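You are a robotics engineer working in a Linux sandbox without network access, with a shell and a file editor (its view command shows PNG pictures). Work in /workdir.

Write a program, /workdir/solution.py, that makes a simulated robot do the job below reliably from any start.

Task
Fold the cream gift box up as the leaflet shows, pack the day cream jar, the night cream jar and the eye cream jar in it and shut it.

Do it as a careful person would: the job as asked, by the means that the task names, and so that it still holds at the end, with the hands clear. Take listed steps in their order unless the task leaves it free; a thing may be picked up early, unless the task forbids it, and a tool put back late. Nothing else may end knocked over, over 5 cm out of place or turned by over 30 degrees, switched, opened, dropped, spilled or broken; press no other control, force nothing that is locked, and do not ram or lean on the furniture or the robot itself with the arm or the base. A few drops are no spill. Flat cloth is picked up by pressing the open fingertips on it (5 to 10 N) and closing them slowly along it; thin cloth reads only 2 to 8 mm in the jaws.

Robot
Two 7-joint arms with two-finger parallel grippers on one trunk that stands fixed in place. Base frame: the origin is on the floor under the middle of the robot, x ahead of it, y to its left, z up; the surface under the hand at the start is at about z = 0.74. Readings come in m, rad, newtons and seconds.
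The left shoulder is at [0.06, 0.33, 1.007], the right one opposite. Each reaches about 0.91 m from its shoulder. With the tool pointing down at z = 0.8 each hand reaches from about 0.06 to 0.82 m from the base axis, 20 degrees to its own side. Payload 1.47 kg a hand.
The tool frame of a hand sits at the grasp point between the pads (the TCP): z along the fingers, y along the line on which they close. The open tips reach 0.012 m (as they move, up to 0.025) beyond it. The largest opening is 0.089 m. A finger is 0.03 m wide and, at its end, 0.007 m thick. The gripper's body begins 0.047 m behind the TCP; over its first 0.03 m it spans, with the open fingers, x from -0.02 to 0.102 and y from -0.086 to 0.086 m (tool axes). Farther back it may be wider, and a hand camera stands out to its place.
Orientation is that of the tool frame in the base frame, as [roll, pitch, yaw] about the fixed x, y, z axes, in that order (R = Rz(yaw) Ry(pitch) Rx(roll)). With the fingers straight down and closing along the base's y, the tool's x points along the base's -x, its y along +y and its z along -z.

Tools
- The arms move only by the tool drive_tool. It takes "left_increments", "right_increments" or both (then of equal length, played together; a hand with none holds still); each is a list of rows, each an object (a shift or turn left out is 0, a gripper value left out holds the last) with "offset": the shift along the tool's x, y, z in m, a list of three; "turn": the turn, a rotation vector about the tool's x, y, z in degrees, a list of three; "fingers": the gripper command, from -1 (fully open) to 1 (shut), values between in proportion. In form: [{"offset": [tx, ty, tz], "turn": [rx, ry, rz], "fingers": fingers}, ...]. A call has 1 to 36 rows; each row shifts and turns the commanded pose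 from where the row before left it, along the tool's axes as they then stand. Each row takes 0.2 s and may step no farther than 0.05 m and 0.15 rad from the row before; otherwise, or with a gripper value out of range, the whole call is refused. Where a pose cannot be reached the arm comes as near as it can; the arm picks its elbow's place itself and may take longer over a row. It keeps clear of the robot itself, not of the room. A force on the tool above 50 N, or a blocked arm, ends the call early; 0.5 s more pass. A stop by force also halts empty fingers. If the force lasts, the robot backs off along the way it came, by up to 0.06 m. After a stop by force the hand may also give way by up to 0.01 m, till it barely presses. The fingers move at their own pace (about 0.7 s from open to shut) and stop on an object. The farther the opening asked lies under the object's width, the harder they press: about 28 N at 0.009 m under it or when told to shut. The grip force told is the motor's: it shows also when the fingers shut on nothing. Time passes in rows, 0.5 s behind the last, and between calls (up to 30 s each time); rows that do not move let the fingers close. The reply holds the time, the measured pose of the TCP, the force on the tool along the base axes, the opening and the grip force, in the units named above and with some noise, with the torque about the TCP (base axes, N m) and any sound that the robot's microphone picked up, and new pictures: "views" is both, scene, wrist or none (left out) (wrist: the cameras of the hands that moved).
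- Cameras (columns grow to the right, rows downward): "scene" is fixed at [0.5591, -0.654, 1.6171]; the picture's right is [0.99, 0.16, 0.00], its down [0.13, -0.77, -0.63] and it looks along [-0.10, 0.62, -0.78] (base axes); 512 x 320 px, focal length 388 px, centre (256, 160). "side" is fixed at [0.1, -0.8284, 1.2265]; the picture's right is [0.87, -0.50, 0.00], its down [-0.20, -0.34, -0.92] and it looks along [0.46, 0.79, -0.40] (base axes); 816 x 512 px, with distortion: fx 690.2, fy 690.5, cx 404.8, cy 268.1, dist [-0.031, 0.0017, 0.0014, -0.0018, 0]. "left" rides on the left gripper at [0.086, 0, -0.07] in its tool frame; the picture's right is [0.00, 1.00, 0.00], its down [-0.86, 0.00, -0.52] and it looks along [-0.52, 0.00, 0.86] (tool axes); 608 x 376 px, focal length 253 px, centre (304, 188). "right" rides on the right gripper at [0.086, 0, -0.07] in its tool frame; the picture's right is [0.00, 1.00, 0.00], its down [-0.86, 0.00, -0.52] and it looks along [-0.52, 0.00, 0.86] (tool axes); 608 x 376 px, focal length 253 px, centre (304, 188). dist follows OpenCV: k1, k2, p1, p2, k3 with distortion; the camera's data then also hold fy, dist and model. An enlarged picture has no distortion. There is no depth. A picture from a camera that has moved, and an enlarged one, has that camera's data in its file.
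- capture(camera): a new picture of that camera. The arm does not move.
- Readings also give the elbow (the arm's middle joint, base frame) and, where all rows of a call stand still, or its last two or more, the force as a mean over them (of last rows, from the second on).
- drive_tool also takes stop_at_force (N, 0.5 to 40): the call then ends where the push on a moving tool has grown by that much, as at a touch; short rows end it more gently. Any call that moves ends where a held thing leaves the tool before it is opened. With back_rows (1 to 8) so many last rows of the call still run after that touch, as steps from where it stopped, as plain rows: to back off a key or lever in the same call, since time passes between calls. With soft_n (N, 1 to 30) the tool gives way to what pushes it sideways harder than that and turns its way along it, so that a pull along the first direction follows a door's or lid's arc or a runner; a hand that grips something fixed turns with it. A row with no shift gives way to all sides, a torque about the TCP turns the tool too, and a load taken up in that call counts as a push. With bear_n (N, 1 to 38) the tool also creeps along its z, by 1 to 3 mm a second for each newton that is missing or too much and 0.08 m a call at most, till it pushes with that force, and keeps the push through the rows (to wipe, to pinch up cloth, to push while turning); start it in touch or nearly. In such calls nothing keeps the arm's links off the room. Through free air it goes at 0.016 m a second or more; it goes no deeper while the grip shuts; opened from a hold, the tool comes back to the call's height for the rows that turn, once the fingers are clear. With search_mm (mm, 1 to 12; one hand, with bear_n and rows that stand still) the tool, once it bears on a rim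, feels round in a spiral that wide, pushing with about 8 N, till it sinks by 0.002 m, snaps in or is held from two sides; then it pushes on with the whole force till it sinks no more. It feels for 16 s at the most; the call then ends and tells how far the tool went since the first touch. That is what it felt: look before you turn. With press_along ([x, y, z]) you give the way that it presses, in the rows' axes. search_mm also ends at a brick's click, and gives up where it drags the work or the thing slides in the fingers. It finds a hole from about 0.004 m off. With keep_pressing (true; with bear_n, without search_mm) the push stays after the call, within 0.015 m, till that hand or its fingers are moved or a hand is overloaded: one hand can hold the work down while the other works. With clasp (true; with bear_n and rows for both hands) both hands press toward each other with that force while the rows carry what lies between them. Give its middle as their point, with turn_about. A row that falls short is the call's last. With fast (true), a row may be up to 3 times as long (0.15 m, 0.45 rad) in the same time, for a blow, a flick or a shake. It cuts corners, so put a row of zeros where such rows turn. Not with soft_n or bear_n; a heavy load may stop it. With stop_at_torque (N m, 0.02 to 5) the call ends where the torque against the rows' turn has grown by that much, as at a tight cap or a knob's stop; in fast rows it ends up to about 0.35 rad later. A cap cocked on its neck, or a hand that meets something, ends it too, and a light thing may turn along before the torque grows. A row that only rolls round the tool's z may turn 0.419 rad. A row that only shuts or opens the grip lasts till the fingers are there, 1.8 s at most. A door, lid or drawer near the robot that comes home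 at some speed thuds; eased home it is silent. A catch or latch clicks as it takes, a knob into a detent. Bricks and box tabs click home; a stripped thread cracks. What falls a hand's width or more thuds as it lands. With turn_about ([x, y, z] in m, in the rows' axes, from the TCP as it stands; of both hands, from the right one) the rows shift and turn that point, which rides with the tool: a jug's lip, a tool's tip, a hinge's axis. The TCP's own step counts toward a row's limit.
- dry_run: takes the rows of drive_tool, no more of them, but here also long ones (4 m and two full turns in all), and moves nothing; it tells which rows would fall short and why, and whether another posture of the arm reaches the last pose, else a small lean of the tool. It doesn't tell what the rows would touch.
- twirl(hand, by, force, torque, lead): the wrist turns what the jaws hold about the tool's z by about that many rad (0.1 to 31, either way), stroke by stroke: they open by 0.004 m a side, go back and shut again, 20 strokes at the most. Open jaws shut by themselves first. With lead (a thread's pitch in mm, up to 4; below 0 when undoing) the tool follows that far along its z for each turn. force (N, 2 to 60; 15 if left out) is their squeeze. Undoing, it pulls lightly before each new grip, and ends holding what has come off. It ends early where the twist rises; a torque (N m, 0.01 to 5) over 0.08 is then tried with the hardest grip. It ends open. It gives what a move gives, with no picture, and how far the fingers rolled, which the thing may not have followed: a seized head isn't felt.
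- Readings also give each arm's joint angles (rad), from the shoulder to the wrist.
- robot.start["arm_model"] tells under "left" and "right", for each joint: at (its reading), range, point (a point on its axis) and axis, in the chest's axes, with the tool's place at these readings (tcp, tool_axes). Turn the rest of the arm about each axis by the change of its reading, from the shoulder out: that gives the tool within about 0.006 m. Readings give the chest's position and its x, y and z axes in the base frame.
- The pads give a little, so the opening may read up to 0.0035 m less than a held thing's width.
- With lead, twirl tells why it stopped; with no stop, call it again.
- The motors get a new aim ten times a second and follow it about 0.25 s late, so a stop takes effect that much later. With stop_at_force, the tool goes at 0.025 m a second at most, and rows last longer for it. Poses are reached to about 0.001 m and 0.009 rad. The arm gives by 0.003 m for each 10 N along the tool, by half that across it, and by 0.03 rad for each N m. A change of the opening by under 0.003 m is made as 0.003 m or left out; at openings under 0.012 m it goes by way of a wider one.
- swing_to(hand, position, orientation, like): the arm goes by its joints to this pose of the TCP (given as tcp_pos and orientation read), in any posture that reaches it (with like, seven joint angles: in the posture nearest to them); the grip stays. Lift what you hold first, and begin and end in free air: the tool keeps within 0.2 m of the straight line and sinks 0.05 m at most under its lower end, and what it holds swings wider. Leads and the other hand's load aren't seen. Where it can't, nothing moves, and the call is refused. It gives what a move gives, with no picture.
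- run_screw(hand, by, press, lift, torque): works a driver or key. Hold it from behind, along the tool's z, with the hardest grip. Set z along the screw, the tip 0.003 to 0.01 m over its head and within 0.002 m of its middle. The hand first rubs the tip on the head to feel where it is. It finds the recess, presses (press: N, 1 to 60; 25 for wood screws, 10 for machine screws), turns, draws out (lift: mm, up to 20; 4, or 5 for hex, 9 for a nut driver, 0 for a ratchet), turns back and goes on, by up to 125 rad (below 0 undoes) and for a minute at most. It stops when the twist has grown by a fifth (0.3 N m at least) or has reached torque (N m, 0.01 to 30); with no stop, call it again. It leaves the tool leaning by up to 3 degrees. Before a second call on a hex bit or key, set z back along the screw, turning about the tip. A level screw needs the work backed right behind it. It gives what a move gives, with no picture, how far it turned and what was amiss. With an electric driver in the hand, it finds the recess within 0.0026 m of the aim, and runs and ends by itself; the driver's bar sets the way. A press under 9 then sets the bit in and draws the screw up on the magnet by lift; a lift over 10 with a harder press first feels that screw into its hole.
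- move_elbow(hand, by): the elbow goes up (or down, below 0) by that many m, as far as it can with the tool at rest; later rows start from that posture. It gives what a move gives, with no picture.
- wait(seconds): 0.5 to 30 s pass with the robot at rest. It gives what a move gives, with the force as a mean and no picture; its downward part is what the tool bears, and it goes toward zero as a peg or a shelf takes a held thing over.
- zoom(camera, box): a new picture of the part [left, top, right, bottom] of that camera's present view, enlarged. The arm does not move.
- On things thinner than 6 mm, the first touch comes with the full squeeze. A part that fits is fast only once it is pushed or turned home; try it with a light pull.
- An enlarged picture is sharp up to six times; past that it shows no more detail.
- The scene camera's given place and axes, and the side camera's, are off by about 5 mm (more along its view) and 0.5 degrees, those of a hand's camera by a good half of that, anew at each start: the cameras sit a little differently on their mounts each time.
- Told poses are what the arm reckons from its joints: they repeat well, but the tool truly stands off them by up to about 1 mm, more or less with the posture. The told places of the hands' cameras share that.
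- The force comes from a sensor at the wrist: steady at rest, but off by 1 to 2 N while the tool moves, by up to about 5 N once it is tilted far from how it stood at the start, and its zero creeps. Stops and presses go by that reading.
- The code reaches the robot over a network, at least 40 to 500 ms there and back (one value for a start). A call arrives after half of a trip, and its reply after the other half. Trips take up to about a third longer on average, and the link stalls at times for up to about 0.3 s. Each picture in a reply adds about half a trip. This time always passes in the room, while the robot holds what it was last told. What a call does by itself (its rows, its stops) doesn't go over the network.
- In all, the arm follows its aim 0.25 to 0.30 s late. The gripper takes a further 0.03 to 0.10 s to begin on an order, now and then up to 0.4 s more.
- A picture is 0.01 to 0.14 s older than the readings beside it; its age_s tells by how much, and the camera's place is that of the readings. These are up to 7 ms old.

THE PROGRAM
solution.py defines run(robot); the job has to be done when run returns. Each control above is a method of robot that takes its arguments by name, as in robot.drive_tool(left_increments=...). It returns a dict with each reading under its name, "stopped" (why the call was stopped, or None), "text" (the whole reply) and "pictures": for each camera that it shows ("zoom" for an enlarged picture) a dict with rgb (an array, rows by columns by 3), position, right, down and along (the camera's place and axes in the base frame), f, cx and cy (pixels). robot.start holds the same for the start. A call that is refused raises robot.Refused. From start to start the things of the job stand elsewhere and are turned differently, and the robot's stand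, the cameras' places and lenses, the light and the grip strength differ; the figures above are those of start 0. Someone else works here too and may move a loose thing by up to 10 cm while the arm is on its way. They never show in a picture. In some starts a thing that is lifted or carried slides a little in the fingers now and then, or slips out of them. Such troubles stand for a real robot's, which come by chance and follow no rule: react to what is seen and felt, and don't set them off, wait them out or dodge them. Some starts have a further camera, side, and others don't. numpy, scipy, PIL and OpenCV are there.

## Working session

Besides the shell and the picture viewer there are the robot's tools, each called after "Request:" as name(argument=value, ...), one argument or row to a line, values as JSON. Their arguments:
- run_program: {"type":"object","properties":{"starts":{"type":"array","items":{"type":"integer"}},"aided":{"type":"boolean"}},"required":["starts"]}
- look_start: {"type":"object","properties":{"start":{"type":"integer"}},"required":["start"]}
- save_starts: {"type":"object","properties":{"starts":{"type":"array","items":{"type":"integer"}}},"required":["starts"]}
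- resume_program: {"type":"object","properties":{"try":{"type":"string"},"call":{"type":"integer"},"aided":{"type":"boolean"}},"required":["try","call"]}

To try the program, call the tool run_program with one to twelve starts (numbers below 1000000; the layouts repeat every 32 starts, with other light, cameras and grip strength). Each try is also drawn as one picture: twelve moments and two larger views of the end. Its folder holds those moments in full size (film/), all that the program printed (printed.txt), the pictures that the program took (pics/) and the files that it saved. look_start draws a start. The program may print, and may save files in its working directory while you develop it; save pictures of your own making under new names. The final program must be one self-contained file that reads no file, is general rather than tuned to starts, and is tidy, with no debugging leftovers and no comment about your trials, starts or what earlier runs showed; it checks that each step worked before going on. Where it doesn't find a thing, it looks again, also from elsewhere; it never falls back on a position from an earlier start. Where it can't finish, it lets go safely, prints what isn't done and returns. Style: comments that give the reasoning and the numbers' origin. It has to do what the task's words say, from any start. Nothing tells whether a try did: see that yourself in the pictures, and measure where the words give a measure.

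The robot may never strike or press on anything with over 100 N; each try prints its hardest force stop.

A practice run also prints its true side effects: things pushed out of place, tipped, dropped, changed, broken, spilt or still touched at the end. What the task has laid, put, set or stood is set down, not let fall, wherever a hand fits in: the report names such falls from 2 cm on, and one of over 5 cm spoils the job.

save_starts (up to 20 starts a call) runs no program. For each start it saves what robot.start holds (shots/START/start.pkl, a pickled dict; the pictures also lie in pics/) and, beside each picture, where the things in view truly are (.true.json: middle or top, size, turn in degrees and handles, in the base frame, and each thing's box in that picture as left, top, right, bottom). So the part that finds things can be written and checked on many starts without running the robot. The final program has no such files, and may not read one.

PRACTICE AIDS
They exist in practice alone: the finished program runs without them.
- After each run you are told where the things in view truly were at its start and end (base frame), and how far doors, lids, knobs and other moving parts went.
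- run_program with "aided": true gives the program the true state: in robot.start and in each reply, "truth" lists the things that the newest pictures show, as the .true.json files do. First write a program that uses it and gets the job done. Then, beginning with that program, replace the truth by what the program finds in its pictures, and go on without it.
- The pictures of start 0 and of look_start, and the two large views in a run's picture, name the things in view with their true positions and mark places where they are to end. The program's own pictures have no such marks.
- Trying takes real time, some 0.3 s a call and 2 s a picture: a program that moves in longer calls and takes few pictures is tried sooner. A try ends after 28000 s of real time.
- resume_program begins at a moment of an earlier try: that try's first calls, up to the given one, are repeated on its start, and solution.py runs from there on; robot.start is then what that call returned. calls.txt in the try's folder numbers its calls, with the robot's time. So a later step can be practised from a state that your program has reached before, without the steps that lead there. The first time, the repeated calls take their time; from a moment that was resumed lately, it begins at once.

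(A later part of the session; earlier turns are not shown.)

```bash
cd /workdir/dev; cat src/c_box.py src/e_plan.py
```

```text
def _mirrored(half):
    return half + [(-u, v) for u, v in reversed(half)]


def _cut_pattern():
    """name -> (parent, a point of the crease, the way outward, outline), measured on the flat blank (mm)."""
    panels = {
        "base": (None, None, None, _mirrored([(91.5, -56.5), (91.5, 56.5)])),
        "front": ("base", (0, -56.5), (0, -1), _mirrored([(92, -99.6), (92, -56.5)])),
        "rim": ("front", (0, -99.6), (0, -1), _mirrored([(92, -106.5), (92, -99.6)])),
        "inner": ("rim", (0, -106.5), (0, -1),
                  _mirrored([(32.5, -146.5), (34, -150.8), (65.5, -150.8), (67, -146.5), (86, -146.5), (89, -106.5)])),
        "back": ("base", (0, 56.5), (0, 1), _mirrored([(91.5, 56.5), (91.5, 99.6)])),
        "lid": ("back", (0, 99.6), (0, 1), _mirrored([(87, 99.6), (87, 202.7)])),
        "flap": ("lid", (0, 202.7), (0, 1), _mirrored([(82.5, 202.7), (70.5, 237)])),
    }
    halves = {
        "side": ("base", (91.5, 0), (1, 0), [(91.5, -53.2), (134.7, -53.2), (134.7, 53.2), (91.5, 53.2)]),
        "front ear": ("side", (0, -53.2), (0, -1), [(95, -53.2), (95, -109.5), (123, -109.5), (133, -89), (133, -53.2)]),
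        "back ear": ("side", (0, 53.2), (0, 1), [(95, 53.2), (133, 53.2), (133, 84), (123, 103.4), (95, 103.4)]),
        "wing": ("lid", (87, 0), (1, 0), [(87, 105), (93, 106), (98.5, 109), (107, 117.5), (115, 129.5), (122, 144),
                                          (122, 182.5), (87, 196)]),
    }
    for end, sign in END.items():
        for name, (parent, crease, way, outline) in halves.items():
            panels[f"{end} {name}"] = (f"{end} side" if parent == "side" else parent, (sign * crease[0], crease[1]),
                                       (sign * way[0], way[1]), [(sign * u, v) for u, v in outline][::sign])
    return panels


END = {"far": 1, "near": -1}
PANELS = _cut_pattern()


def _crease_turn(name, degrees):
    _, crease, way, _ = PANELS[name]
    matrix, pivot = np.eye(4), np.array([*crease, MID])
    matrix[:3, :3] = turn_of(np.array([way[1], -way[0], 0.0]) * math.radians(degrees))
    matrix[:3, 3] = pivot - matrix[:3, :3] @ pivot
    return matrix


@dataclass(frozen=True)
class Box:
    """Where the box lies and how far each crease is folded (degrees); it also serves as a frame.

    The frame counts mm from the middle of the base on the table: v toward the lid, u across and away
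    from the robot. The blank is symmetric in u, so the same moves serve, mirrored, with the lid to
    the left (side +1) or to the right (side -1). The angle "tilt" rears the tray up about the back crease.
    """
    centre: np.ndarray
    lid_angle: float
    side: int = 1
    angles: dict = field(default_factory=dict)

    @property
    def u_angle(self):
        return wrapped(self.lid_angle - 90.0 * self.side)

    @property
    def plane(self):
        return np.column_stack([polar(self.u_angle), polar(self.lid_angle)])

    def angle(self, name):
        return self.angles.get(name, 0.0)

    def bent(self, angles):
        return replace(self, angles={**self.angles, **angles})

    def way(self, u, v, z=0.0):
        return np.array([*(self.plane @ [u, v]), z])

    def point(self, u, v, z=0.0):
        return np.array([*self.centre, TABLE]) + self.way(u, v, z) * MM

    def local(self, point):
        return self.plane.T @ (np.asarray(point)[:2] - self.centre) / MM

    def pose(self, at, heading=0.0, lean=(0.0, 0.0), opening=0.0, pad=None):
        """The pose with the fingertips at `at`, or the lower edge of the pad that lies to the way `pad`."""
        pose = Pose(self.point(*at), self.u_angle + self.side * heading, self.plane @ lean, opening)
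        if pad is not None:
            across = pose.axes[:, 1]
            pose.tip -= across * np.sign(across @ self.way(*pad)) * opening / 2 * MM
        return pose

    def placed(self):
        """For each panel the 3x4 map from the flat blank (mm) to the base frame (m)."""
        frame = np.column_stack([self.way(MM, 0), self.way(0, MM), self.way(0, 0, MM), self.point(0, 0)])
        # Rearing the tray is the same bend of the back crease as raising the back wall.
        angles = {**self.angles, "back": self.angle("back") + self.angle("tilt")}
        maps = {"base": frame @ _crease_turn("back", -self.angle("tilt"))}
        for name, (parent, *_) in PANELS.items():
            if parent:
                maps[name] = maps[parent] @ _crease_turn(name, angles.get(name, 0.0))
        return np.array(list(maps.values()))


REACH = 0.70
PIVOT = (0.0, 44.0)
WORK_ZONE = _mirrored([(30, -220), (150, -105), (165, 0), (150, 180), (30, 288)])
GRIP_HEIGHT = 8.0
# Outermost points of the open hand: along the tool's x, outward from the pad, and above the fingertips (mm).
HAND_MARKS = [(-15, 0, 0), (15, 0, 0), (-15, 6.3, 0), (0, 6.3, 0), (15, 6.3, 0), (-7.5, 13.5, 8.5), (7.5, 13.5, 8.5),
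              (0, 22, 38), (0, 33, 52), (-14, 42, 68), (14, 42, 68), (-25, 15, 68), (-25, -20, 68), (36, 15, 68),
              (70, -15, 75), (102, -15, 75), (-53, -15, 95)]


def hand_points(pose):
    marks = np.array([(x, sign * (pose.opening / 2 + y), -up) for x, y, up in HAND_MARKS for sign in (1, -1)])
    return pose.tip + marks @ pose.axes.T * MM


def workplace(bench, side):
    """Where to fold: the long axis along y, each end before one hand, 0.16 m or more in from the bench's edge.

    The far hand needs 0.26 m beyond the middle; as far as that allows, the box goes out to x = 0.52, well within reach.
    """
    for x in np.arange(0.52, bench.edge + 0.16, -0.005):
        place = Box(np.array([x, -0.04 * side]), 90.0 * side, side)
        if lookup(bench.room, [place.point(165, v) for v in range(-200, 301, 50)]).min() > 95:
            return place
    return Box(np.array([bench.edge + 0.16, -0.04 * side]), 90.0 * side, side)


def slide_way(box, goal):
    """The blank's way to the goal: back from the leaflet first, then across, and the turn last, where there is room."""
    start, end = box.point(*PIVOT)[:2], goal.point(*PIVOT)[:2]
    turn = wrapped(goal.lid_angle - box.lid_angle)
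    keys = np.array([[*start, 0], [min(start[0], end[0]), start[1], 0], [*end, 0], [*end, turn]])
    way = [box]
    for a, b in zip(keys, keys[1:]):
        count = math.ceil(max(np.linalg.norm(b[:2] - a[:2]) / 0.01, abs(b[2] - a[2]) / 3))
        for x, y, turned in np.linspace(a, b, count + 1)[1:]:
            angle = box.lid_angle + turned
            way.append(replace(box, centre=np.array([x, y]) - PIVOT[1] * MM * polar(angle), lid_angle=wrapped(angle)))
    return way


def choose_clasp(hands, bench, way):
    """Two pads on opposite edges hold the blank's place and turn: on its ends, or on its sides for a long turn.

    Gives hand -> a function of the box, the pad's gap from the edge and its height (mm) to the hand's pose.
    """
    def pad(edge, outward, heading):
        at, outward = np.array(edge, float), np.array(outward, float)
        # Leaning by 5 degrees keeps the other finger 5 mm up, clear of the card.
        return lambda box, gap, z: box.pose((*(at + gap * outward), z), heading, 5 * outward, 60, outward)

    def possible(hand, pose):
        points = hand_points(pose)
        # The leaflet leans back, so what is higher has more room. Half a fingertip on the bench is enough.
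        room = lookup(bench.room, points) + np.minimum(0.3 * (points[:, 2] - TABLE) / MM, 15)
        return room.min() > 15 and pose.tip[0] > bench.edge + 0.015 and hand.reach(pose) < REACH and abs(pose.heading) < 91

    def length(clasp):
        """How many stations of the way this hold can go."""
        return next((index for index, box in enumerate(way)
                     if not all(possible(hand, grip(box, 8, 0)) for hand, grip in clasp.items())), len(way))

    box = way[0]
    across = -90.0 * box.side * np.sign(box.u_angle)
    pairs = [[pad((0, 237), (0, 1), 0), pad((0, -146.5), (0, -1), 0)]]
    if max(box.angle("far side"), box.angle("near side")) < 5:
        pairs.append([pad((134.7, 25), (1, 0), across), pad((-134.7, 25), (-1, 0), across)])
    best = max((dict(zip(hands, sorted(pads, key=lambda grip: -grip(box, 0, 0).tip[1]))) for pads in pairs), key=length)
    if length(best) < min(4, len(way)):
        raise Failure("there is no room to take hold of the blank")
    return best, way[:length(best)]


def keep_out(place, way=(), clasp=None):
    """For each cell the distance (mm) from where the card and the low parts of the hands will go."""
    mask = np.zeros(GRID.shape[:2], np.uint8)
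    stamp(mask, [place.point(*corner) for corner in WORK_ZONE])
    for box in way:
        mask |= footprint(box)
        for grip in clasp.values():
            points = hand_points(grip(box, 10, 0))
            stamp(mask, points[points[:, 2] < TABLE + 0.05])
    return distances(mask)


def parking_spot(hand, bench, clearance, jar, others):
    """The nearest place for a jar that is out of the way, in easy reach and leaves room for the fingers."""
    reach = np.linalg.norm(GRID - hand.shoulder, axis=2)
    good = ((clearance > JAR_RADIUS + 25) & (bench.room > 70) & (GRID[..., 0] > bench.edge + 0.07)
            & (reach > 0.28) & (reach < 0.62) & (GRID[..., 1] * hand.side > 0))
    for other in others:
        good &= np.linalg.norm(GRID - other, axis=2) > 0.09
    if not good.any():
        raise Failure("there is no free place for a jar")
    return GRID[good][np.linalg.norm(GRID[good] - jar, axis=1).argmin()]


def jar_grip(hand, bench, box, jar, others):
    """The grip with most room round it. Far out the hand pitches toward its shoulder, about the line of its jaws."""
    maps = box.placed()
    rims = [level(other + JAR_RADIUS * MM * np.array([polar(a) for a in range(0, 360, 15)]), JAR_HEIGHT) for other in others]
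    things = np.vstack([BORDER.where(maps), AREA.where(maps), *rims])
    grips = []
    for heading in range(-75, 76, 15):
        for pitch in (0, 10, 20, 30):
            for opening in (66.0, 54.0):
                pose = Pose(level(jar, GRIP_HEIGHT + 0.1 * pitch), heading, -pitch * polar(heading), opening)
                points = hand_points(pose)
                # The hand comes down from above, so whatever stands as high as one of its parts, or higher, is in the way.
                gaps = np.linalg.norm(points[:, None, :2] - things[:, :2], axis=2) / MM
                room = min(gaps[things[:, 2] > points[:, 2:] - 0.004].min(initial=99), lookup(bench.room, points).min() + 5)
                if room > 2 and hand.reach(pose) < REACH:
                    grips.append((min(room, 15) + 0.7 * opening - 0.03 * abs(heading) - pitch, pose))
    if not grips:
        raise Failure("a jar stands where the fingers can't get at it")
    return max(grips, key=lambda grip: grip[0])[1]
```

```bash
cd /workdir/dev; sed -n 1,420p src/f_job.py
```

```text
TRANSIT = 170.0
BACKWARD = 120.0
SURVEY = [((0.57, 0.20, 1.00), 0, (0, 0)), ((0.60, 0.20, 1.03), 0, (-35, 0)), ((0.56, 0.17, 1.00), -80, (-6, 35))]
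SURVEY_WIDER = [((0.50, 0.40, 1.00), 0, (0, 0)), ((0.62, 0.36, 1.03), 0, (-25, 0))]
TRAY = {"front": 89.5, "rim": 82, "inner": 97, "far side": 89, "near side": 89, "far front ear": 90, "near front ear": 90}
SLOTS = {"day": -52.0, "night": 0.0, "eye": 52.0}
SLOT_V = 2.5
TUCKED = 155.0
WR = lambda a: 71


def shut_tip(point, normal, lean):
    """Where (v, z) shut fingers, leaning toward the lid by `lean`, just touch a face at `point` from the side of `normal`."""
    corners = np.array([sign * out * polar(-lean) + up * polar(90 - lean) for sign in (1, -1) for out, up in ((6.3, 0), (13.5, 8.5))])
    return point - (corners @ normal).min() * normal


class Job:
    def __init__(self, robot):
        self.arms = Arms(robot)
        self.box = self.bench = self.place = None
        self.jars, self.seen = {}, set()
        self.slack, self.press_depth = 0.0, 1.5

    @property
    def lid_hand(self):
        return self.arms.left if self.box.side > 0 else self.arms.right

    @property
    def front_hand(self):
        return self.arms.right if self.box.side > 0 else self.arms.left

    def other(self, hand):
        return self.arms.left if hand is self.arms.right else self.arms.right

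    # ---- getting about

    @staticmethod
    def raised(hand, pose):
        """The pose lifted above all card; less high where the arm is nearly at full stretch."""
        return pose.at_height(max(pose.height, np.interp(hand.reach(pose), [0.67, REACH], [TRANSIT, 110])))

    def in_lane(self, hand, pose):
        """The pose drawn back to the hand's own side; the hands change places only by these lanes."""
        middle = self.place.centre[1] if self.place else 0.0
        outward = max(hand.side * (middle - pose.tip[1]) / MM + 130, 0.0)
        return self.raised(hand, pose.shifted([0, hand.side * outward, 0]))

    def travel(self, goals):
        """Up, out to the lanes, along them, and across to above each goal."""
        self.arms.move({hand: [self.raised(hand, hand.aim), self.in_lane(hand, hand.aim)] for hand in goals})
        self.arms.move({hand: [self.in_lane(hand, pose)] for hand, pose in goals.items()})
        self.arms.move({hand: [self.raised(hand, pose)] for hand, pose in goals.items()})

    def alone(self, hand, pose):
        """Bring one hand over a pose, and the other aside, to where it has the tray in view."""
        other = self.other(hand)
        aside = Pose(level(self.place.centre + [0.02, 0.29 * other.side], 220), 0.0, np.zeros(2), WIDEST)
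        self.travel({hand: pose, other: aside})

    def withdraw(self):
        """Let go of whatever is held, and back both hands out the way they point."""
        arms = self.arms
        arms.trust_readings(*arms.hands)
        for hand in arms.hands:
            try:
                if arms.opening(hand) > hand.aim.opening + 4:
                    arms.go(hand, replace(hand.aim, opening=min(arms.opening(hand) + 14, WIDEST)))
                if hand.aim.height < TRANSIT:
                    arms.go(hand, hand.aim.shifted(-45 * hand.aim.axes[:, 2]), step=10)
            except Failure as why:
                print(f"The {hand.name} hand can't back out: {why}")

    # ---- looking

    def views(self, *hands):
        return [View(self.arms.picture(hand), hand.mount) for hand in hands or self.arms.hands]

    def look_round(self, poses):
        """Both cameras' views from each pose; the right hand mirrors the left."""
        views = []
        for tip, heading, lean in poses:
            goals = {hand: Pose(np.multiply(tip, [1, hand.side, 1]), heading * hand.side, np.multiply(lean, [1.0, hand.side]), WIDEST)
                     for hand in self.arms.hands}
            if views:
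                self.arms.move({hand: [pose] for hand, pose in goals.items()})
            else:
                self.travel(goals)
            views += self.views()
        return views

    def survey(self):
        """Find the blank, the jars and the free bench. The blank, seen from several sides, also shows how the cameras sit."""
        arms = self.arms
        views = [View(arms.reply["pictures"][hand.name], hand.mount) for hand in arms.hands if hand.name in arms.reply["pictures"]]
        for hand in arms.hands:
            arms.swing(hand, Pose(np.array([0.56, 0.2 * hand.side, 1.0]), 0.0, np.zeros(2), WIDEST))
        for poses in (SURVEY, SURVEY, SURVEY + SURVEY_WIDER):
            views += self.look_round(poses)
            box = fit(views, search(views, Box(np.zeros(2), 0.0), range(0, 360, 4)))
            box = fit(views, box, mounts=[hand.mount for hand in arms.hands], reaches=(6, 4, 3, 3))
            # Views that disagree mean that the blank was moved in between.
            if agreement(views, box) > 0.9 and not any(agreement([view], box) < 0.8 for view in views):
                break
            views = []
            for hand in arms.hands:
                hand.mount[:] = 0
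        else:
            raise Failure("the flat blank isn't to be seen")
        self.box = replace(box, side=1 if box.lid_angle > 0 else -1)
        self.spot_jars(views)
        for name in JARS:
            if name not in self.jars:
                self.seek_jar(name)
        self.bench = Bench(views, self.box, self.jars.values())
        self.place = workplace(self.bench, self.box.side)

    def spot_jars(self, views):
        found = {name: jar for name in JARS if (jar := find_jar(views, name)) is not None}
        self.jars.update(found)
        self.seen = set(found)

    def seek_jar(self, name):
        for poses in (SURVEY[:1] + SURVEY_WIDER, SURVEY[1:]):
            found = find_jar(self.look_round(poses), name)
            if found is not None:
                self.jars[name] = found
                return
        raise Failure(f"the {name} cream jar isn't to be seen standing on the bench")

    def relocate(self, box):
        """The box is there now, and the jars in it have gone along."""
        self.jars.update({name: box.point(*self.box.local(jar))[:2] for name, jar in self.jars.items() if self.in_tray(jar)})
        self.box = box

    def look(self, doubtful=(), chain=()):
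        """Measure the box anew from over both its ends, and with it the creases that may have changed."""
        for u, height in ((30, 215), (-10, 260)):
            self.travel({hand: self.place.pose((u, 170 if hand is self.lid_hand else -130, height), opening=WIDEST)
                         for hand in self.arms.hands})
            self.arms.untwist()
            views = self.views()
            box = recognise(views, self.box, doubtful, chain)
            if agreement(views, box) > 0.75:
                self.relocate(box)
                self.spot_jars(views)
                return views
        raise Failure("the box isn't to be seen in the shape it should have")

    def check_unmoved(self, *hands):
        views = self.views(*hands)
        seen = fit(views, self.box)
        if agreement(views, seen) < 0.5 or np.linalg.norm(seen.centre - self.box.centre) > 0.01:
            raise Failure("the box has been moved")

    def hover(self, goals, height=110.0):
        """Bring the hands over their poses and make sure, before they go down, that nobody has moved the box."""
        self.travel(goals)
        self.arms.move({hand: [pose.at_height(height)] for hand, pose in goals.items()})
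        self.arms.settle(*goals)
        self.check_unmoved(*goals)

    # ---- touching

    def hold(self, hand, pose, newtons, against=(0.0, 0.0)):
        """Press shut fingers on the card and leave them pressing."""
        arms = self.arms
        corner = abs(pose.axes[2, :2]) @ [15.0, 6.3]
        arms.go(hand, *[pose.shifted([0, 0, corner + above]) for above in (10, 4, -1)])
        # As the arm gives, its tip creeps away from the shoulder by about 0.3 mm a newton: aim back by as much.
        home = hand.shoulder - pose.tip[:2]
        pull = np.array([*(home / np.linalg.norm(home) * 0.3 * newtons + against), 0.0])
        hand.unload = [0, 0, newtons / 2.7] - pull
        arms.go(hand, *[hand.aim.shifted(pull * share) for share in (0, 0, 0.2, 0.4, 0.6, 0.8, 1, 1, 1, 1)],
                bear_n=newtons, press_along=(pose.axes.T @ [0, 0, -1]).tolist(), keep_pressing=True)

    def release(self, hand):
        unloaded = hand.aim.shifted(hand.unload)
        self.arms.go(hand, unloaded, unloaded.shifted([0, 0, 8]), step=4)
        self.arms.trust_readings(hand)
        self.arms.go(hand, hand.aim.at_height(110))

    def touch_table(self, hand, pose):
        """Set a pad down beside the card; gives the height (mm) at which this arm reads the table."""
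        arms = self.arms
        arms.go(hand, *[pose.shifted([0, 0, above]) for above in (14, 7, 3)])
        arms.trust_readings(hand)
        arms.go(hand, pose.shifted([0, 0, -1]), step=2)
        height = (arms.measured(hand).tip[2] - pose.tip[2]) / MM
        if height > 2:
            raise Failure("a finger came down on something")
        return height

    def lift(self, worker, holder, rest, pad, length, preload, top=50):
        """Raise a flat panel by its edge: pushed against it, the pad has friction enough to take it up.

        pad(r, z) is the worker's pose with its pad r mm outward of the crease. The arm gives by `preload` mm,
        which makes about 13 N. Gives how much farther out than seen the edge was felt.
        """
        arms = self.arms
        self.hover({holder: rest, worker: pad(length + 7, 0)})
        outward = (pad(1, 0).tip - pad(0, 0).tip) / MM
        self.hold(holder, rest, 25, 4 * outward[:2])
        floor = self.touch_table(worker, pad(length + 7, 0)) - 0.4
        arms.go(worker, pad(length, floor), pad(length - 6, floor), step=4)
        off = (arms.measured(worker).tip - pad(length, 0).tip) @ outward / MM + 1.0
        if off < -3:
            off = 0.0  # the panel is up already, and the pad met no edge
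        radius = length - preload
        arms.go(worker, pad(off + radius, floor), step=3)
        arms.go(worker, *[pad(*(radius * polar(a) + [off, floor])) for a in range(5, top + 1, 5)])
        return off

    # ---- the jars

    def others(self, name):
        return [jar for other, jar in self.jars.items() if other != name]

    def jar_hand(self, name):
        return self.arms.left if self.jars[name][1] > self.place.centre[1] else self.arms.right

    def in_tray(self, jar):
        return self.box.angle("front") > 84 and bool(np.all(abs(self.box.local(jar)) < [92, 57]))

    def unpacked(self):
        """The jars that the last look didn't show in their slots."""
        return [name for name, slot in SLOTS.items()
                if name not in self.seen or np.any(abs(self.box.local(self.jars[name]) - [slot, SLOT_V]) > [8, 12])]

    def approach(self, name):
        """Come down over a jar, looking twice on the way, since it may be moved meanwhile. Gives the hand and the grip."""
        sought = False
        for _ in range(5):
            hand, seen = self.jar_hand(name), False
            grip = jar_grip(hand, self.bench, self.box, self.jars[name], self.others(name))
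            self.alone(hand, grip)
            for height in (110, 50):
                self.arms.go(hand, grip.at_height(height))
                found = find_jar(self.views(hand), name, self.jars[name], (150, 150))
                if found is not None:
                    self.jars[name], seen = found, True
                    if np.linalg.norm(found - grip.tip[:2]) > 0.01:
                        break
                    grip = replace(grip, tip=np.array([*found, grip.tip[2]]))
            else:
                if seen or sought:
                    return hand, grip
                self.seek_jar(name)
                sought = True
        raise Failure(f"the {name} cream jar doesn't stay where it is seen")

    def pick(self, name):
        arms = self.arms
        hand, grip = self.approach(name)
        arms.go(hand, grip.at_height(32))
        # The fingers grow longer as they shut; stop short by that much, and the hand can stand still meanwhile.
        short = grip.shifted((tip_length(grip.opening) - tip_length(30.0)) * grip.axes[:, 2])
        if arms.go(hand, short, step=8, stop_at_force=8):
            raise Failure("a finger came down on something")
        # 12 mm under the jar's width: the full squeeze.
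        arms.go(hand, replace(grip, opening=30.0))
        if not 35 < arms.opening(hand) < 46:
            raise Failure(f"the {name} cream jar isn't in the fingers")
        return hand

    def set_down(self, hand, put):
        """Lower the held jar by touch, since it may have slid in the fingers."""
        for aside in (0, 7, -7, 14):
            # By more than the 16 mm that the pads overlap it can't have slid: then it has met another jar.
            self.arms.go(hand, replace(put, tip=np.array([*put.tip[:2], hand.aim.tip[2]])).shifted(self.box.way(aside, 0)))
            self.arms.go(hand, put.shifted(self.box.way(aside, 0, -4)), step=5, carrying=True, stop_at_force=3)
            if hand.aim.tip[2] < put.tip[2] + 0.018:
                return
            self.arms.go(hand, hand.aim.shifted([0, 0, 8]), carrying=True)
        raise Failure("there is no room to set the jar down")

    def carry(self, name, hand, way, put, hop=()):
        """Carry the held jar low along `way`, so that a slip does no harm, and set it down at `put`.

        `hop` leads over a wall of the box. If the box has gone or the place is taken, the jar is brought back.
        """
        arms, start = self.arms, hand.aim
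        way = [start, *way]
        line = np.vstack([np.linspace(a.tip[:2], b.tip[:2], 30) for a, b in zip(way, way[1:])])
        crowded = any(np.linalg.norm(line - other, axis=1).min() < 0.055 for other in self.others(name) if not self.in_tray(other))
        # 18 mm up the fingertips pass over the other jars, 32 mm up the jar itself does.
        way = [pose.at_height(GRIP_HEIGHT + (32 if crowded else 18)) for pose in way]
        try:
            arms.go(hand, *way, step=25, carrying=True)
            if hop:
                self.check_unmoved(self.other(hand))
                way += hop
                arms.go(hand, *hop, step=25, carrying=True)
            self.set_down(hand, put)
            if arms.opening(hand) < 35:
                raise Failure(f"the {name} cream jar slipped out")
        except Failure:
            if arms.opening(hand) > 35:
                arms.go(hand, *reversed(way), step=25, carrying=True)
                self.set_down(hand, start)
            raise
        finally:
            self.jars[name] = hand.aim.tip[:2]
        arms.go(hand, replace(hand.aim, opening=52.0))
        arms.go(hand, hand.aim.shifted([0, 0, 25]), step=12)

    def park(self, name, hand, clearance):
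        spot = parking_spot(hand, self.bench, clearance, self.jars[name], self.others(name))
        put = replace(hand.aim, tip=np.array([*spot, hand.aim.tip[2]]))
        self.carry(name, hand, [put], put)

    def clear(self, clearance):
        """Set aside the jars that stand in the way; tells whether there were any."""
        cramped = [name for name, jar in self.jars.items() if lookup(clearance, jar) < JAR_RADIUS + 10 and not self.in_tray(jar)]
        for name in sorted(cramped, key=lambda name: -abs(self.jars[name][1])):
            self.park(name, self.pick(name), clearance)
        return bool(cramped)

    def pack(self):
        name = self.unpacked()[0]
        hand = self.pick(name)
        if hand.aim.lean.any():
            # Taken with a pitched hand it would go in askew: bring it nearer first.
            return self.park(name, hand, keep_out(self.box))
        self.check_unmoved(self.other(hand))
        # The walls are 46 mm high; the jar rises only beside them, and clears them by 6 mm.
        (u, v), slot, over = self.box.local(self.jars[name]), SLOTS[name], GRIP_HEIGHT + 52
        if self.in_tray(self.jars[name]):
            way, rise = [(u, v)], (u, v)
        elif hand is self.front_hand:
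            way, rise = [(u, min(v, -105)), (slot, -105)], (slot, -95)
        else:
            # Round the far side of the lid, which stands open between this hand and the tray.
            way, rise = [(u, max(v, 250)), (155, 250), (155, 100), (128, 40)], (120, 30)
        *way, rise, above, put = [self.box.pose(at, opening=hand.aim.opening)
                                  for at in (*way, (*rise, over), (slot, SLOT_V, over), (slot, SLOT_V, GRIP_HEIGHT + CARD))]
        self.carry(name, hand, way, put, [rise, above])

    # ---- the box

    def placed(self):
        return (np.linalg.norm(self.box.centre - self.place.centre) < 0.012
                and abs(wrapped(self.box.lid_angle - self.place.lid_angle)) < 4)

    def place_blank(self):
        arms, box = self.arms, self.box
        way = slide_way(box, self.place)
        clasp, part = choose_clasp(arms.hands, self.bench, way)
        if self.clear(keep_out(self.place, way, clasp)):
            return
        self.hover({hand: pad(box, 8, 0) for hand, pad in clasp.items()}, 35)
        floor = {hand: self.touch_table(hand, pad(box, 8, 0)) - 0.1 for hand, pad in clasp.items()}
        # 2.5 mm of overlap a side makes about 4 N: a sure hold, and far from buckling the card.
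        arms.move({hand: [pad(box, -2.5, floor[hand])] for hand, pad in clasp.items()}, step=2)
        arms.move({hand: [pad(at, -2.5, floor[hand]) for at in part] for hand, pad in clasp.items()})
        self.box = part[-1]
        arms.move({hand: [pad(part[-1], 5, floor[hand]), pad(part[-1], 6, 12)] for hand, pad in clasp.items()}, step=4)

    def bend_over(self, worker, pad, off, radius, top, seconds):
        """Go on from a lifted panel to `top` degrees, stay there, and let it spring back."""
        def arc(a):
            r, z = radius * polar(a) + MID * polar(a - 90) + [off, MID]
            return pad(r, z, np.interp(a, [80, 140], [0, 1]))

        self.arms.go(worker, pad(off + 0.39 * radius, 0.93 * radius), *map(arc, np.linspace(85, top, 12)), step=5)
        self.arms.wait(seconds)
        self.arms.go(worker, *map(arc, range(135, 60, -10)), pad(0.82 * radius, 0.93 * radius),
                     pad(0.9 * radius, 60), pad(1.7 * radius, 110), step=15)

    def fold_side(self, end):
        box, sign = self.box, END[end]
        rest = box.pose((-51 * sign, 8, CARD), 20 if sign < 0 else -BACKWARD, (-8 * sign, 28))

        def pad(r, z, over=0.0):
            return box.pose((sign * (91.5 + r), 2, z), 90, ((5 + 13 * over) * sign, -10 * over), 60, (sign, 0))

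        off = self.lift(self.front_hand, self.lid_hand, rest, pad, 43.2, 10)
        self.bend_over(self.front_hand, pad, off, 30, 151, 15)
        self.release(self.lid_hand)

    def fold_ears(self, which):
        arms, box = self.arms, self.box
        for end in END:
            if box.angle(f"{end} side") < 66 and max(box.angle(f"{end} {ear} ear") for ear in ("front", "back")) < 30:
                return self.fold_side(end)
        way = -1 if which == "front" else 1
        worker, holder = (self.front_hand, self.lid_hand)[::-way]
        rest = box.pose((0, -35 * way, CARD), 0, (0, -33 * way))

        def peg(sign, a):
            c, s = polar(a)
            along, normal = np.array([-sign * s, way * c]), np.array([sign * c, way * s])
            u, v = np.array([sign * 93, way * 53.2]) + 33 * along + (15 * abs(c) + 8 * abs(s) + MID) * normal
            return box.pose((u, v, 6), 0, (0, 12 * way))

        # A side that leans out by 20 degrees, with its ear splayed by 15, reaches 24 mm beyond its crease.
        starts = {sign: peg(sign, -20).shifted(box.way(18 * sign, 0))
                  for end, sign in END.items() if box.angle(f"{end} {which} ear") < 72}
        self.hover({holder: rest, worker: next(iter(starts.values()))})
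        self.hold(holder, rest, 15)
        for index, (sign, start) in enumerate(starts.items()):
            if index:
                self.travel({worker: start})
            arms.go(worker, start.at_height(60))
            arms.go(worker, start, step=12)
            arms.go(worker, *[peg(sign, a) for a in range(-20, 171, 10)], step=12)
            arms.go(worker, *[peg(sign, a) for a in range(150, 60, -15)], peg(sign, 65).at_height(110))
        self.release(holder)

    def raise_front(self, rest):
        arms, box, worker = self.arms, self.box, self.front_hand

        def pad(r, z):
            return box.pose((0, -56.5 - r, z), 0, (0, -5), 60, (0, -1))

        def wedge(r, z):
            return box.pose((0, -56.5 - off - r, max(z, 5.5)), 0, (0, -38), 44, (0, -1))
```

```bash
cd /workdir/dev; sed -n 420,730p src/f_job.py
```

```text
        off = self.slack = self.lift(worker, self.lid_hand, rest, pad, 89.5, 11, 10)
        arms.go(worker, *[pad(*(np.interp(a, [10, 20, 40], [78.5, 77, 72]) * polar(a) + [off, 0])) for a in range(14, 42, 3)], step=8)
        arms.go(worker, pad(off + 80, 40), pad(off + 108, 35), wedge(108, 25), wedge(104, 0), step=12)
        arms.go(worker, *[wedge(*(85 * polar(a) - 13 * polar(52))) for a in range(10, 51, 5)],
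                *[wedge(*(WR(a) * polar(a))) for a in range(55, 101, 5)], step=8)
        arms.go(worker, wedge(20, WR(90) - 2), wedge(70, 55), wedge(85, 100), step=20)
        self.box = box.bent({"front": 42, "rim": 18})

    def fold_front(self):
        rest = self.box.pose((0, 34, CARD), 0, (0, 35))
        self.raise_front(rest)
        self.release(self.lid_hand)

    def roll_front(self):
        arms, box, worker, holder = self.arms, self.box, self.front_hand, self.lid_hand
        foot = -56.5 - self.slack

        def roof(bend, r):
            crease = np.array([foot, 43.1 + MID]) + 6.9 * polar(90 - min(0.8 * bend, 92))
            normal = polar(180 - bend)
            return crease + r * polar(90 - bend) + MID * normal, normal

        def press(bend):
            v, z = shut_tip(*roof(bend, 30), -15)
            return box.pose((0, v - np.interp(bend, [60, 95], [0, 7]), z), 0, (0, -15))

        def span(bend):
            inner, _ = roof(bend, np.interp(bend, [60, 130], [29, 33]))
            lean = np.interp(bend, [60, 90, 130], [38, 28, 10])
            return box.pose((0, *inner), 0, (0, -lean), (inner[0] - foot + MID + 1.5) / polar(lean)[0], (0, 1))

        def astride(opening, z):
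            return box.pose((0, foot - MID - 1 + max(opening, 11) / 2, z), opening=opening)

        rest = box.pose((0, 34, CARD), 0, (0, 35))
        approach = [box.pose((0, foot + v, z), 0, (0, -15)) for v, z in ((-90, 50), (-50, 52), (-22, 60), (-5, 66))]
        self.hover({holder: rest, worker: approach[0]})
        self.hold(holder, rest, 25, box.way(0, -4)[:2])
        arms.go(worker, approach[0])
        # A wall that has sprung open from an earlier attempt is hooked over already, and is taken lower down.
        hook = box.angle("rim") + box.angle("inner")
        first = 60 if hook < 55 else min(round(hook) + 10, 90)
        if hook < 55:
            arms.go(worker, *approach[1:], press(50), step=5)
            arms.go(worker, *map(press, range(55, 126, 5)))
            arms.wait(8)
            arms.go(worker, *map(press, range(120, 29, -15)), press(30).shifted(box.way(0, -50, 15)))
        arms.go(worker, span(first).shifted(box.way(0, -75, 25)), span(first).shifted(box.way(0, -70)))
        arms.go(worker, span(first), step=7)
        arms.go(worker, *map(span, range(first + 5, 131, 5)))
        arms.go(worker, astride(35, 14), astride(35, 6), step=3)
        for opening in (26, 18, 0):
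            arms.go(worker, *[astride(opening, 6)] * 4)
        if hook >= 55 and arms.clicks < 2:
            arms.go(worker, astride(16, 6), astride(16, 18))
            arms.go(worker, *[astride(0, 18)] * 4)
            arms.go(worker, astride(0, 0), astride(0, 12), step=3)
        self.box = box.bent(TRAY)
        wide = box.pose((0, foot + 28, 15), opening=70, pad=(0, 1))
        arms.go(worker, astride(18, worker.aim.height))
        arms.go(worker, *[astride(18, 15).toward(wide, share) for share in (0, 0.25, 0.5, 0.75, 1, 1)])
        arms.go(worker, wide.at_height(75), wide.at_height(110).shifted(box.way(0, -40)), step=20)
        self.release(holder)

    def on_wall(self, tilt, above=None, box=None):
        """The hand pinching the double front wall 15 mm up from the base, with the tray reared by `tilt`.

        With `above` it is open and that much farther up the wall: wide where the tilt is a little in
        doubt, narrow where jars may stand behind the wall.
        """
        v, z = np.array([56.5, MID]) + 109.55 * polar(180 - tilt) + (15 + (above or 0)) * polar(90 - tilt)
        return (box or self.box).pose((0, v, z), 0, (0, tilt), 0 if above is None else np.interp(tilt, [0, 30], [32, 40]))

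    def pinch_wall(self, hand):
        arms, tilt = self.arms, self.box.angle("tilt")
        start = self.on_wall(tilt, 90)
        self.alone(hand, start)
        self.hover({hand: start}, start.height)
        arms.go(hand, self.on_wall(tilt, 45))
        arms.go(hand, self.on_wall(tilt, 0), step=10)
        arms.go(hand, self.on_wall(tilt))
        # Two walls with the ears between them are 10 mm thick.
        if not 7 < arms.opening(hand) < 13:
            raise Failure("the front wall isn't in the fingers")

    def leave_wall(self, hand, tilt):
        self.arms.go(hand, self.on_wall(tilt, 0))
        self.arms.go(hand, self.on_wall(tilt, 50), step=10)
        self.box = self.box.bent({"tilt": tilt})

    def drag_tray(self):
        """Slide the box to its place by the front wall."""
        hand, tilt, way = self.lid_hand, self.box.angle("tilt"), slide_way(self.box, self.place)
        if self.clear(keep_out(self.place, way, {})):
            return
        self.pinch_wall(hand)
        self.arms.go(hand, *[self.on_wall(tilt, box=box) for box in way], carrying=True)
        self.relocate(way[-1])
        self.leave_wall(hand, tilt)

    def way_back(self):
        """The step that brings the box back, if it has strayed so far that the hands would lack reach or room.

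        With the front wall half up or the lid half down it offers no hold, and is worked on where it lies.
        """
        box = self.box
        if np.any(abs(self.place.local(box.centre)) > [25, 40]) or abs(wrapped(box.lid_angle - self.place.lid_angle)) > 12:
            if box.angle("front") < 10:
                return self.place_blank
            if box.angle("front") > 84 and box.angle("lid") < 15:
                return self.drag_tray
        return None

    def press_tabs(self):
        arms, hand = self.arms, self.lid_hand
        self.pinch_wall(hand)
        self.leave_wall(hand, 0)
        if arms.clicks < 2:
            for u in (50, -50):
                rim = self.box.pose((u, -53, 46))
                arms.go(hand, rim.at_height(70))
                self.hold(hand, rim, 18)
                self.release(hand)

    def seat_tabs(self):
        """Each tab clicks as it enters its slot. Silence alone is no reason to give up a wall that is seen to stand."""
        if self.arms.clicks < 2:
            try:
                self.achieve(self.press_tabs, lambda _: self.arms.clicks >= 2, tries=3)
            except Failure:
                self.look(["front"], ["front", "rim", "inner"])
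                if self.box.angle("front") < 84:
                    raise

    def fold_back(self):
        arms, hand, start = self.arms, self.lid_hand, self.box.angle("tilt")
        self.pinch_wall(hand)
        arms.go(hand, *[self.on_wall(tilt) for tilt in np.linspace(start, 92, 24)], carrying=True)
        arms.wait(15)
        arms.go(hand, *[self.on_wall(tilt) for tilt in range(88, 51, -4)], carrying=True)
        self.leave_wall(hand, 52)

    def fold_wing(self, end):
        box, sign = self.box, END[end]
        rest = box.pose((-53 * sign, 158, CARD), -20 if sign < 0 else BACKWARD, (-4 * sign, -20))

        def pad(r, z, over=0.0):
            return box.pose((sign * (87 + r), 162, z), -90, ((7 + 11 * over) * sign, 8 * over), 38, (sign, 0))

        top = 152 if box.angle(f"{end} wing") < 70 else 164
        off = self.lift(self.lid_hand, self.front_hand, rest, pad, 34, 10)
        self.bend_over(self.lid_hand, pad, off, 24, top, 10)
        self.release(self.front_hand)

    def fold_flap(self):
        arms, box, worker, holder = self.arms, self.box, self.lid_hand, self.front_hand

        def pad(r, z):
            return box.pose((0, 202.7 + r, z), 0, (0, np.interp(z, [2, 18], [7, 25])), 36, (0, 1))

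        def arc(a):
            return pad(*(25 * polar(a) + MID * polar(a - 90) + [off, MID]))

        def press(a):
            lean, normal = np.interp(a, [60, 110], [40, 25]), polar(a - 90)
            return box.pose((0, *shut_tip([202.7 + off, MID] + 22 * polar(a) + MID * normal, normal, lean)), 0, (0, lean))

        off = self.lift(worker, holder, box.pose((0, 110, CARD), 0, (0, -15)), pad, 34.3, 11)
        arms.go(worker, pad(off + 9, 22), *map(arc, range(85, 110, 6)), step=5)
        arms.go(worker, arc(85), pad(35, 22), pad(45, 59), step=15)
        arms.go(worker, press(60).shifted(box.way(0, 25, 35)), press(60).shifted(box.way(0, 20)))
        arms.go(worker, *map(press, np.linspace(60, 148, 12)), step=5)
        arms.go(worker, *map(press, range(135, 70, -15)), press(75).shifted(box.way(0, 20, 90)), step=20)
        self.release(holder)

    def lower_tray(self):
        hand, start = self.lid_hand, self.box.angle("tilt")
        self.pinch_wall(hand)
        self.arms.go(hand, *[self.on_wall(tilt) for tilt in np.linspace(start, 0, 13)], carrying=True)
        self.box = self.box.bent({"back": start})
        self.leave_wall(hand, 0)

    def on_lid(self, back, lid):
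        """Shut fingers against the outside of the lid, mostly 80 mm from its crease.

        While the flap is tucked in they are at 45 mm: the lid then bears on them nearly twice as hard,
        which keeps the box from sliding away from the other hand.
        """
        a, r = back + lid, np.interp(lid, [28, 48], [80, 45])
        lean, normal = np.interp(a, [45, 80], [55, 30]), polar(a - 90)
        point = np.array([56.5, MID]) + 43.1 * polar(back) + r * polar(a) + MID * normal
        return self.box.pose((0, *shut_tip(point, normal, lean)), 0, (0, lean))

    def on_flap(self, flap):
        """Shut fingers against the outside of the flap, 25 mm from its crease, with the lid 26 degrees short of shut."""
        normal = polar(64 + flap)
        point = np.array([56.5, MID + 43.1]) + 103.1 * polar(154) + 25 * polar(154 + flap) + MID * normal
        return self.box.pose((0, *shut_tip(point, normal, -55)), 0, (0, -55))

    def tuck_lid_in(self):
        arms, box, worker, holder = self.arms, self.box, self.lid_hand, self.front_hand
        back, lid = box.angle("back"), box.angle("lid")
        rest = box.pose((0, -50, 46), 0, (0, -35))
        start = self.on_lid(back - 8, lid)
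        behind = start.shifted(box.way(0, 50))
        self.hover({holder: rest, worker: behind}, TRANSIT)
        arms.move({holder: [rest.at_height(90)], worker: [behind]})
        self.hold(holder, rest, 12)
        arms.go(worker, start, *[self.on_lid(a, max(lid, np.interp(a, [back, back + 15], [0, 12]))) for a in np.arange(back - 4, 90, 4)], step=10)
        arms.go(worker, *[self.on_lid(90, max(a, lid)) for a in range(16, 53, 4)])
        self.box = box.bent({"back": 51, "lid": 38})  # where it springs back to, should the rest fail
        arms.go(holder, holder.aim.shifted(box.way(0, -8, 10)), step=4)
        arms.trust_readings(holder)
        arms.go(holder, holder.aim.shifted(box.way(0, -80, 30)), self.on_flap(30).shifted(box.way(0, -60, 20)))
        arms.go(worker, *[self.on_lid(90, a) for a in (56, 60, 64, 67)])
        arms.go(holder, self.on_flap(30), *map(self.on_flap, np.linspace(40, 120, 9)), step=15)
        shares = np.linspace(0.2, 1, 5)
        if arms.move({worker: [self.on_lid(90, 67 + 13 * share) for share in shares],
                      holder: [holder.aim.shifted(box.way(0, -3, -10) * share) for share in shares]}, stop_at_force=15):
            raise Failure("the lid has come down on a wall")
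        arms.go(holder, holder.aim.shifted(box.way(0, -20, 4)), holder.aim.shifted(box.way(0, -80, 30)), step=15)
        self.press_lid(self.on_lid(90, 97))

    def press_lid(self, goal):
        arms, hand = self.arms, self.lid_hand
        arms.go(hand, goal, step=2, stop_at_force=15)
        arms.go(hand, hand.aim.shifted([0, 0, 16]), step=3)
        self.box = self.box.bent({"back": 87.5, "lid": 86, "flap": 88})

    def shut_lid(self):
        if self.box.angle("back") + self.box.angle("lid") < TUCKED:
            return self.tuck_lid_in()
        self.press_depth += 1.5
        top = self.box.pose((0, -25, 46 - self.press_depth))
        self.alone(self.lid_hand, top)
        self.hover({self.lid_hand: top})
        self.arms.go(self.lid_hand, top.at_height(70))
        self.press_lid(top)

    # ---- the whole

    def achieve(self, act, done, doubtful=(), chain=(), tries=6):
        """Act, look, and act again until the look shows the step done."""
        returns = 0
        for _ in range(tries):
            try:
                if returns < 3 and (put_back := self.way_back()):
                    returns += 1
                    put_back()
                else:
                    act()
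            except Failure as why:
                print(f"Starting this step anew: {why}")
                self.withdraw()
            views = self.look(doubtful, chain)
            if done(views):
                return
        raise Failure("it wouldn't come right")

    def fold(self, act, limits, chain=()):
        """A folding step: done when each named crease stands at its limit or beyond."""
        def cleared_act():
            if not self.clear(keep_out(self.box)):
                act()

        self.achieve(cleared_act, lambda _: all(self.box.angle(crease) >= limit for crease, limit in limits.items()), list(limits), chain)

    def lid_closure(self, views):
        """The back wall's and the lid's angles together, 180 when it is shut; 0 where the print isn't seen to confirm it."""
        angle, match = lid_angle_by_print(views, self.box)
        if match < 0.6 or self.box.angle("back") < 84:
            return 0.0
        self.box = self.box.bent({"lid": angle})
        return self.box.angle("back") + angle

    def steps(self):
        """The job in the leaflet's order, as (what, how)."""
        fold, achieve = self.fold, self.achieve
        yield "find the blank and the jars", self.survey
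        yield "lay the blank square", lambda: achieve(self.place_blank, lambda _: self.placed(), tries=7)
        for end in END:
            yield f"fold up the {end} side", lambda end=end: fold(lambda: self.fold_side(end), {f"{end} side": 70})
        for which in ("front", "back"):
            yield f"fold in the {which} ears", lambda which=which: fold(lambda: self.fold_ears(which), {f"{end} {which} ear": 72 for end in END})
        yield "fold up the front wall", lambda: fold(self.fold_front, {"front": 25})
        yield "roll the front wall over the ears", lambda: fold(self.roll_front, {"front": 84}, ["front", "rim", "inner"])
        yield "seat its tabs", self.seat_tabs
        yield "fold up the back wall", lambda: fold(self.fold_back, {"tilt": 42})
        for end in END:
            yield f"fold the {end} lid wing", lambda end=end: fold(lambda: self.fold_wing(end), {f"{end} wing": 84})
        yield "fold the lid flap", lambda: fold(self.fold_flap, {"flap": 55})
        yield "set the tray down", lambda: achieve(self.lower_tray, lambda _: self.box.angle("tilt") < 5, ["tilt", "back"])
        yield "pack the three jars", lambda: achieve(self.pack, lambda _: not self.unpacked(), tries=14)
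        for what, least in (("tuck the lid in", TUCKED), ("press it home", 177)):
            yield what, lambda least=least: achieve(self.shut_lid, lambda views: self.lid_closure(views) > least, chain=["back", "lid", "flap"])


def run(robot):
    job = Job(robot)
    steps = list(job.steps())
    for index, (_, step) in enumerate(steps):
        try:
            step()
        except Failure as why:
            job.withdraw()
            print(f"Stopped, because {why}. Not done: " + "; ".join(what for what, _ in steps[index:]) + ".")
            return
    print("The box is folded, packed and shut." + " Its tabs weren't heard to click home." * (job.arms.clicks < 2))
```

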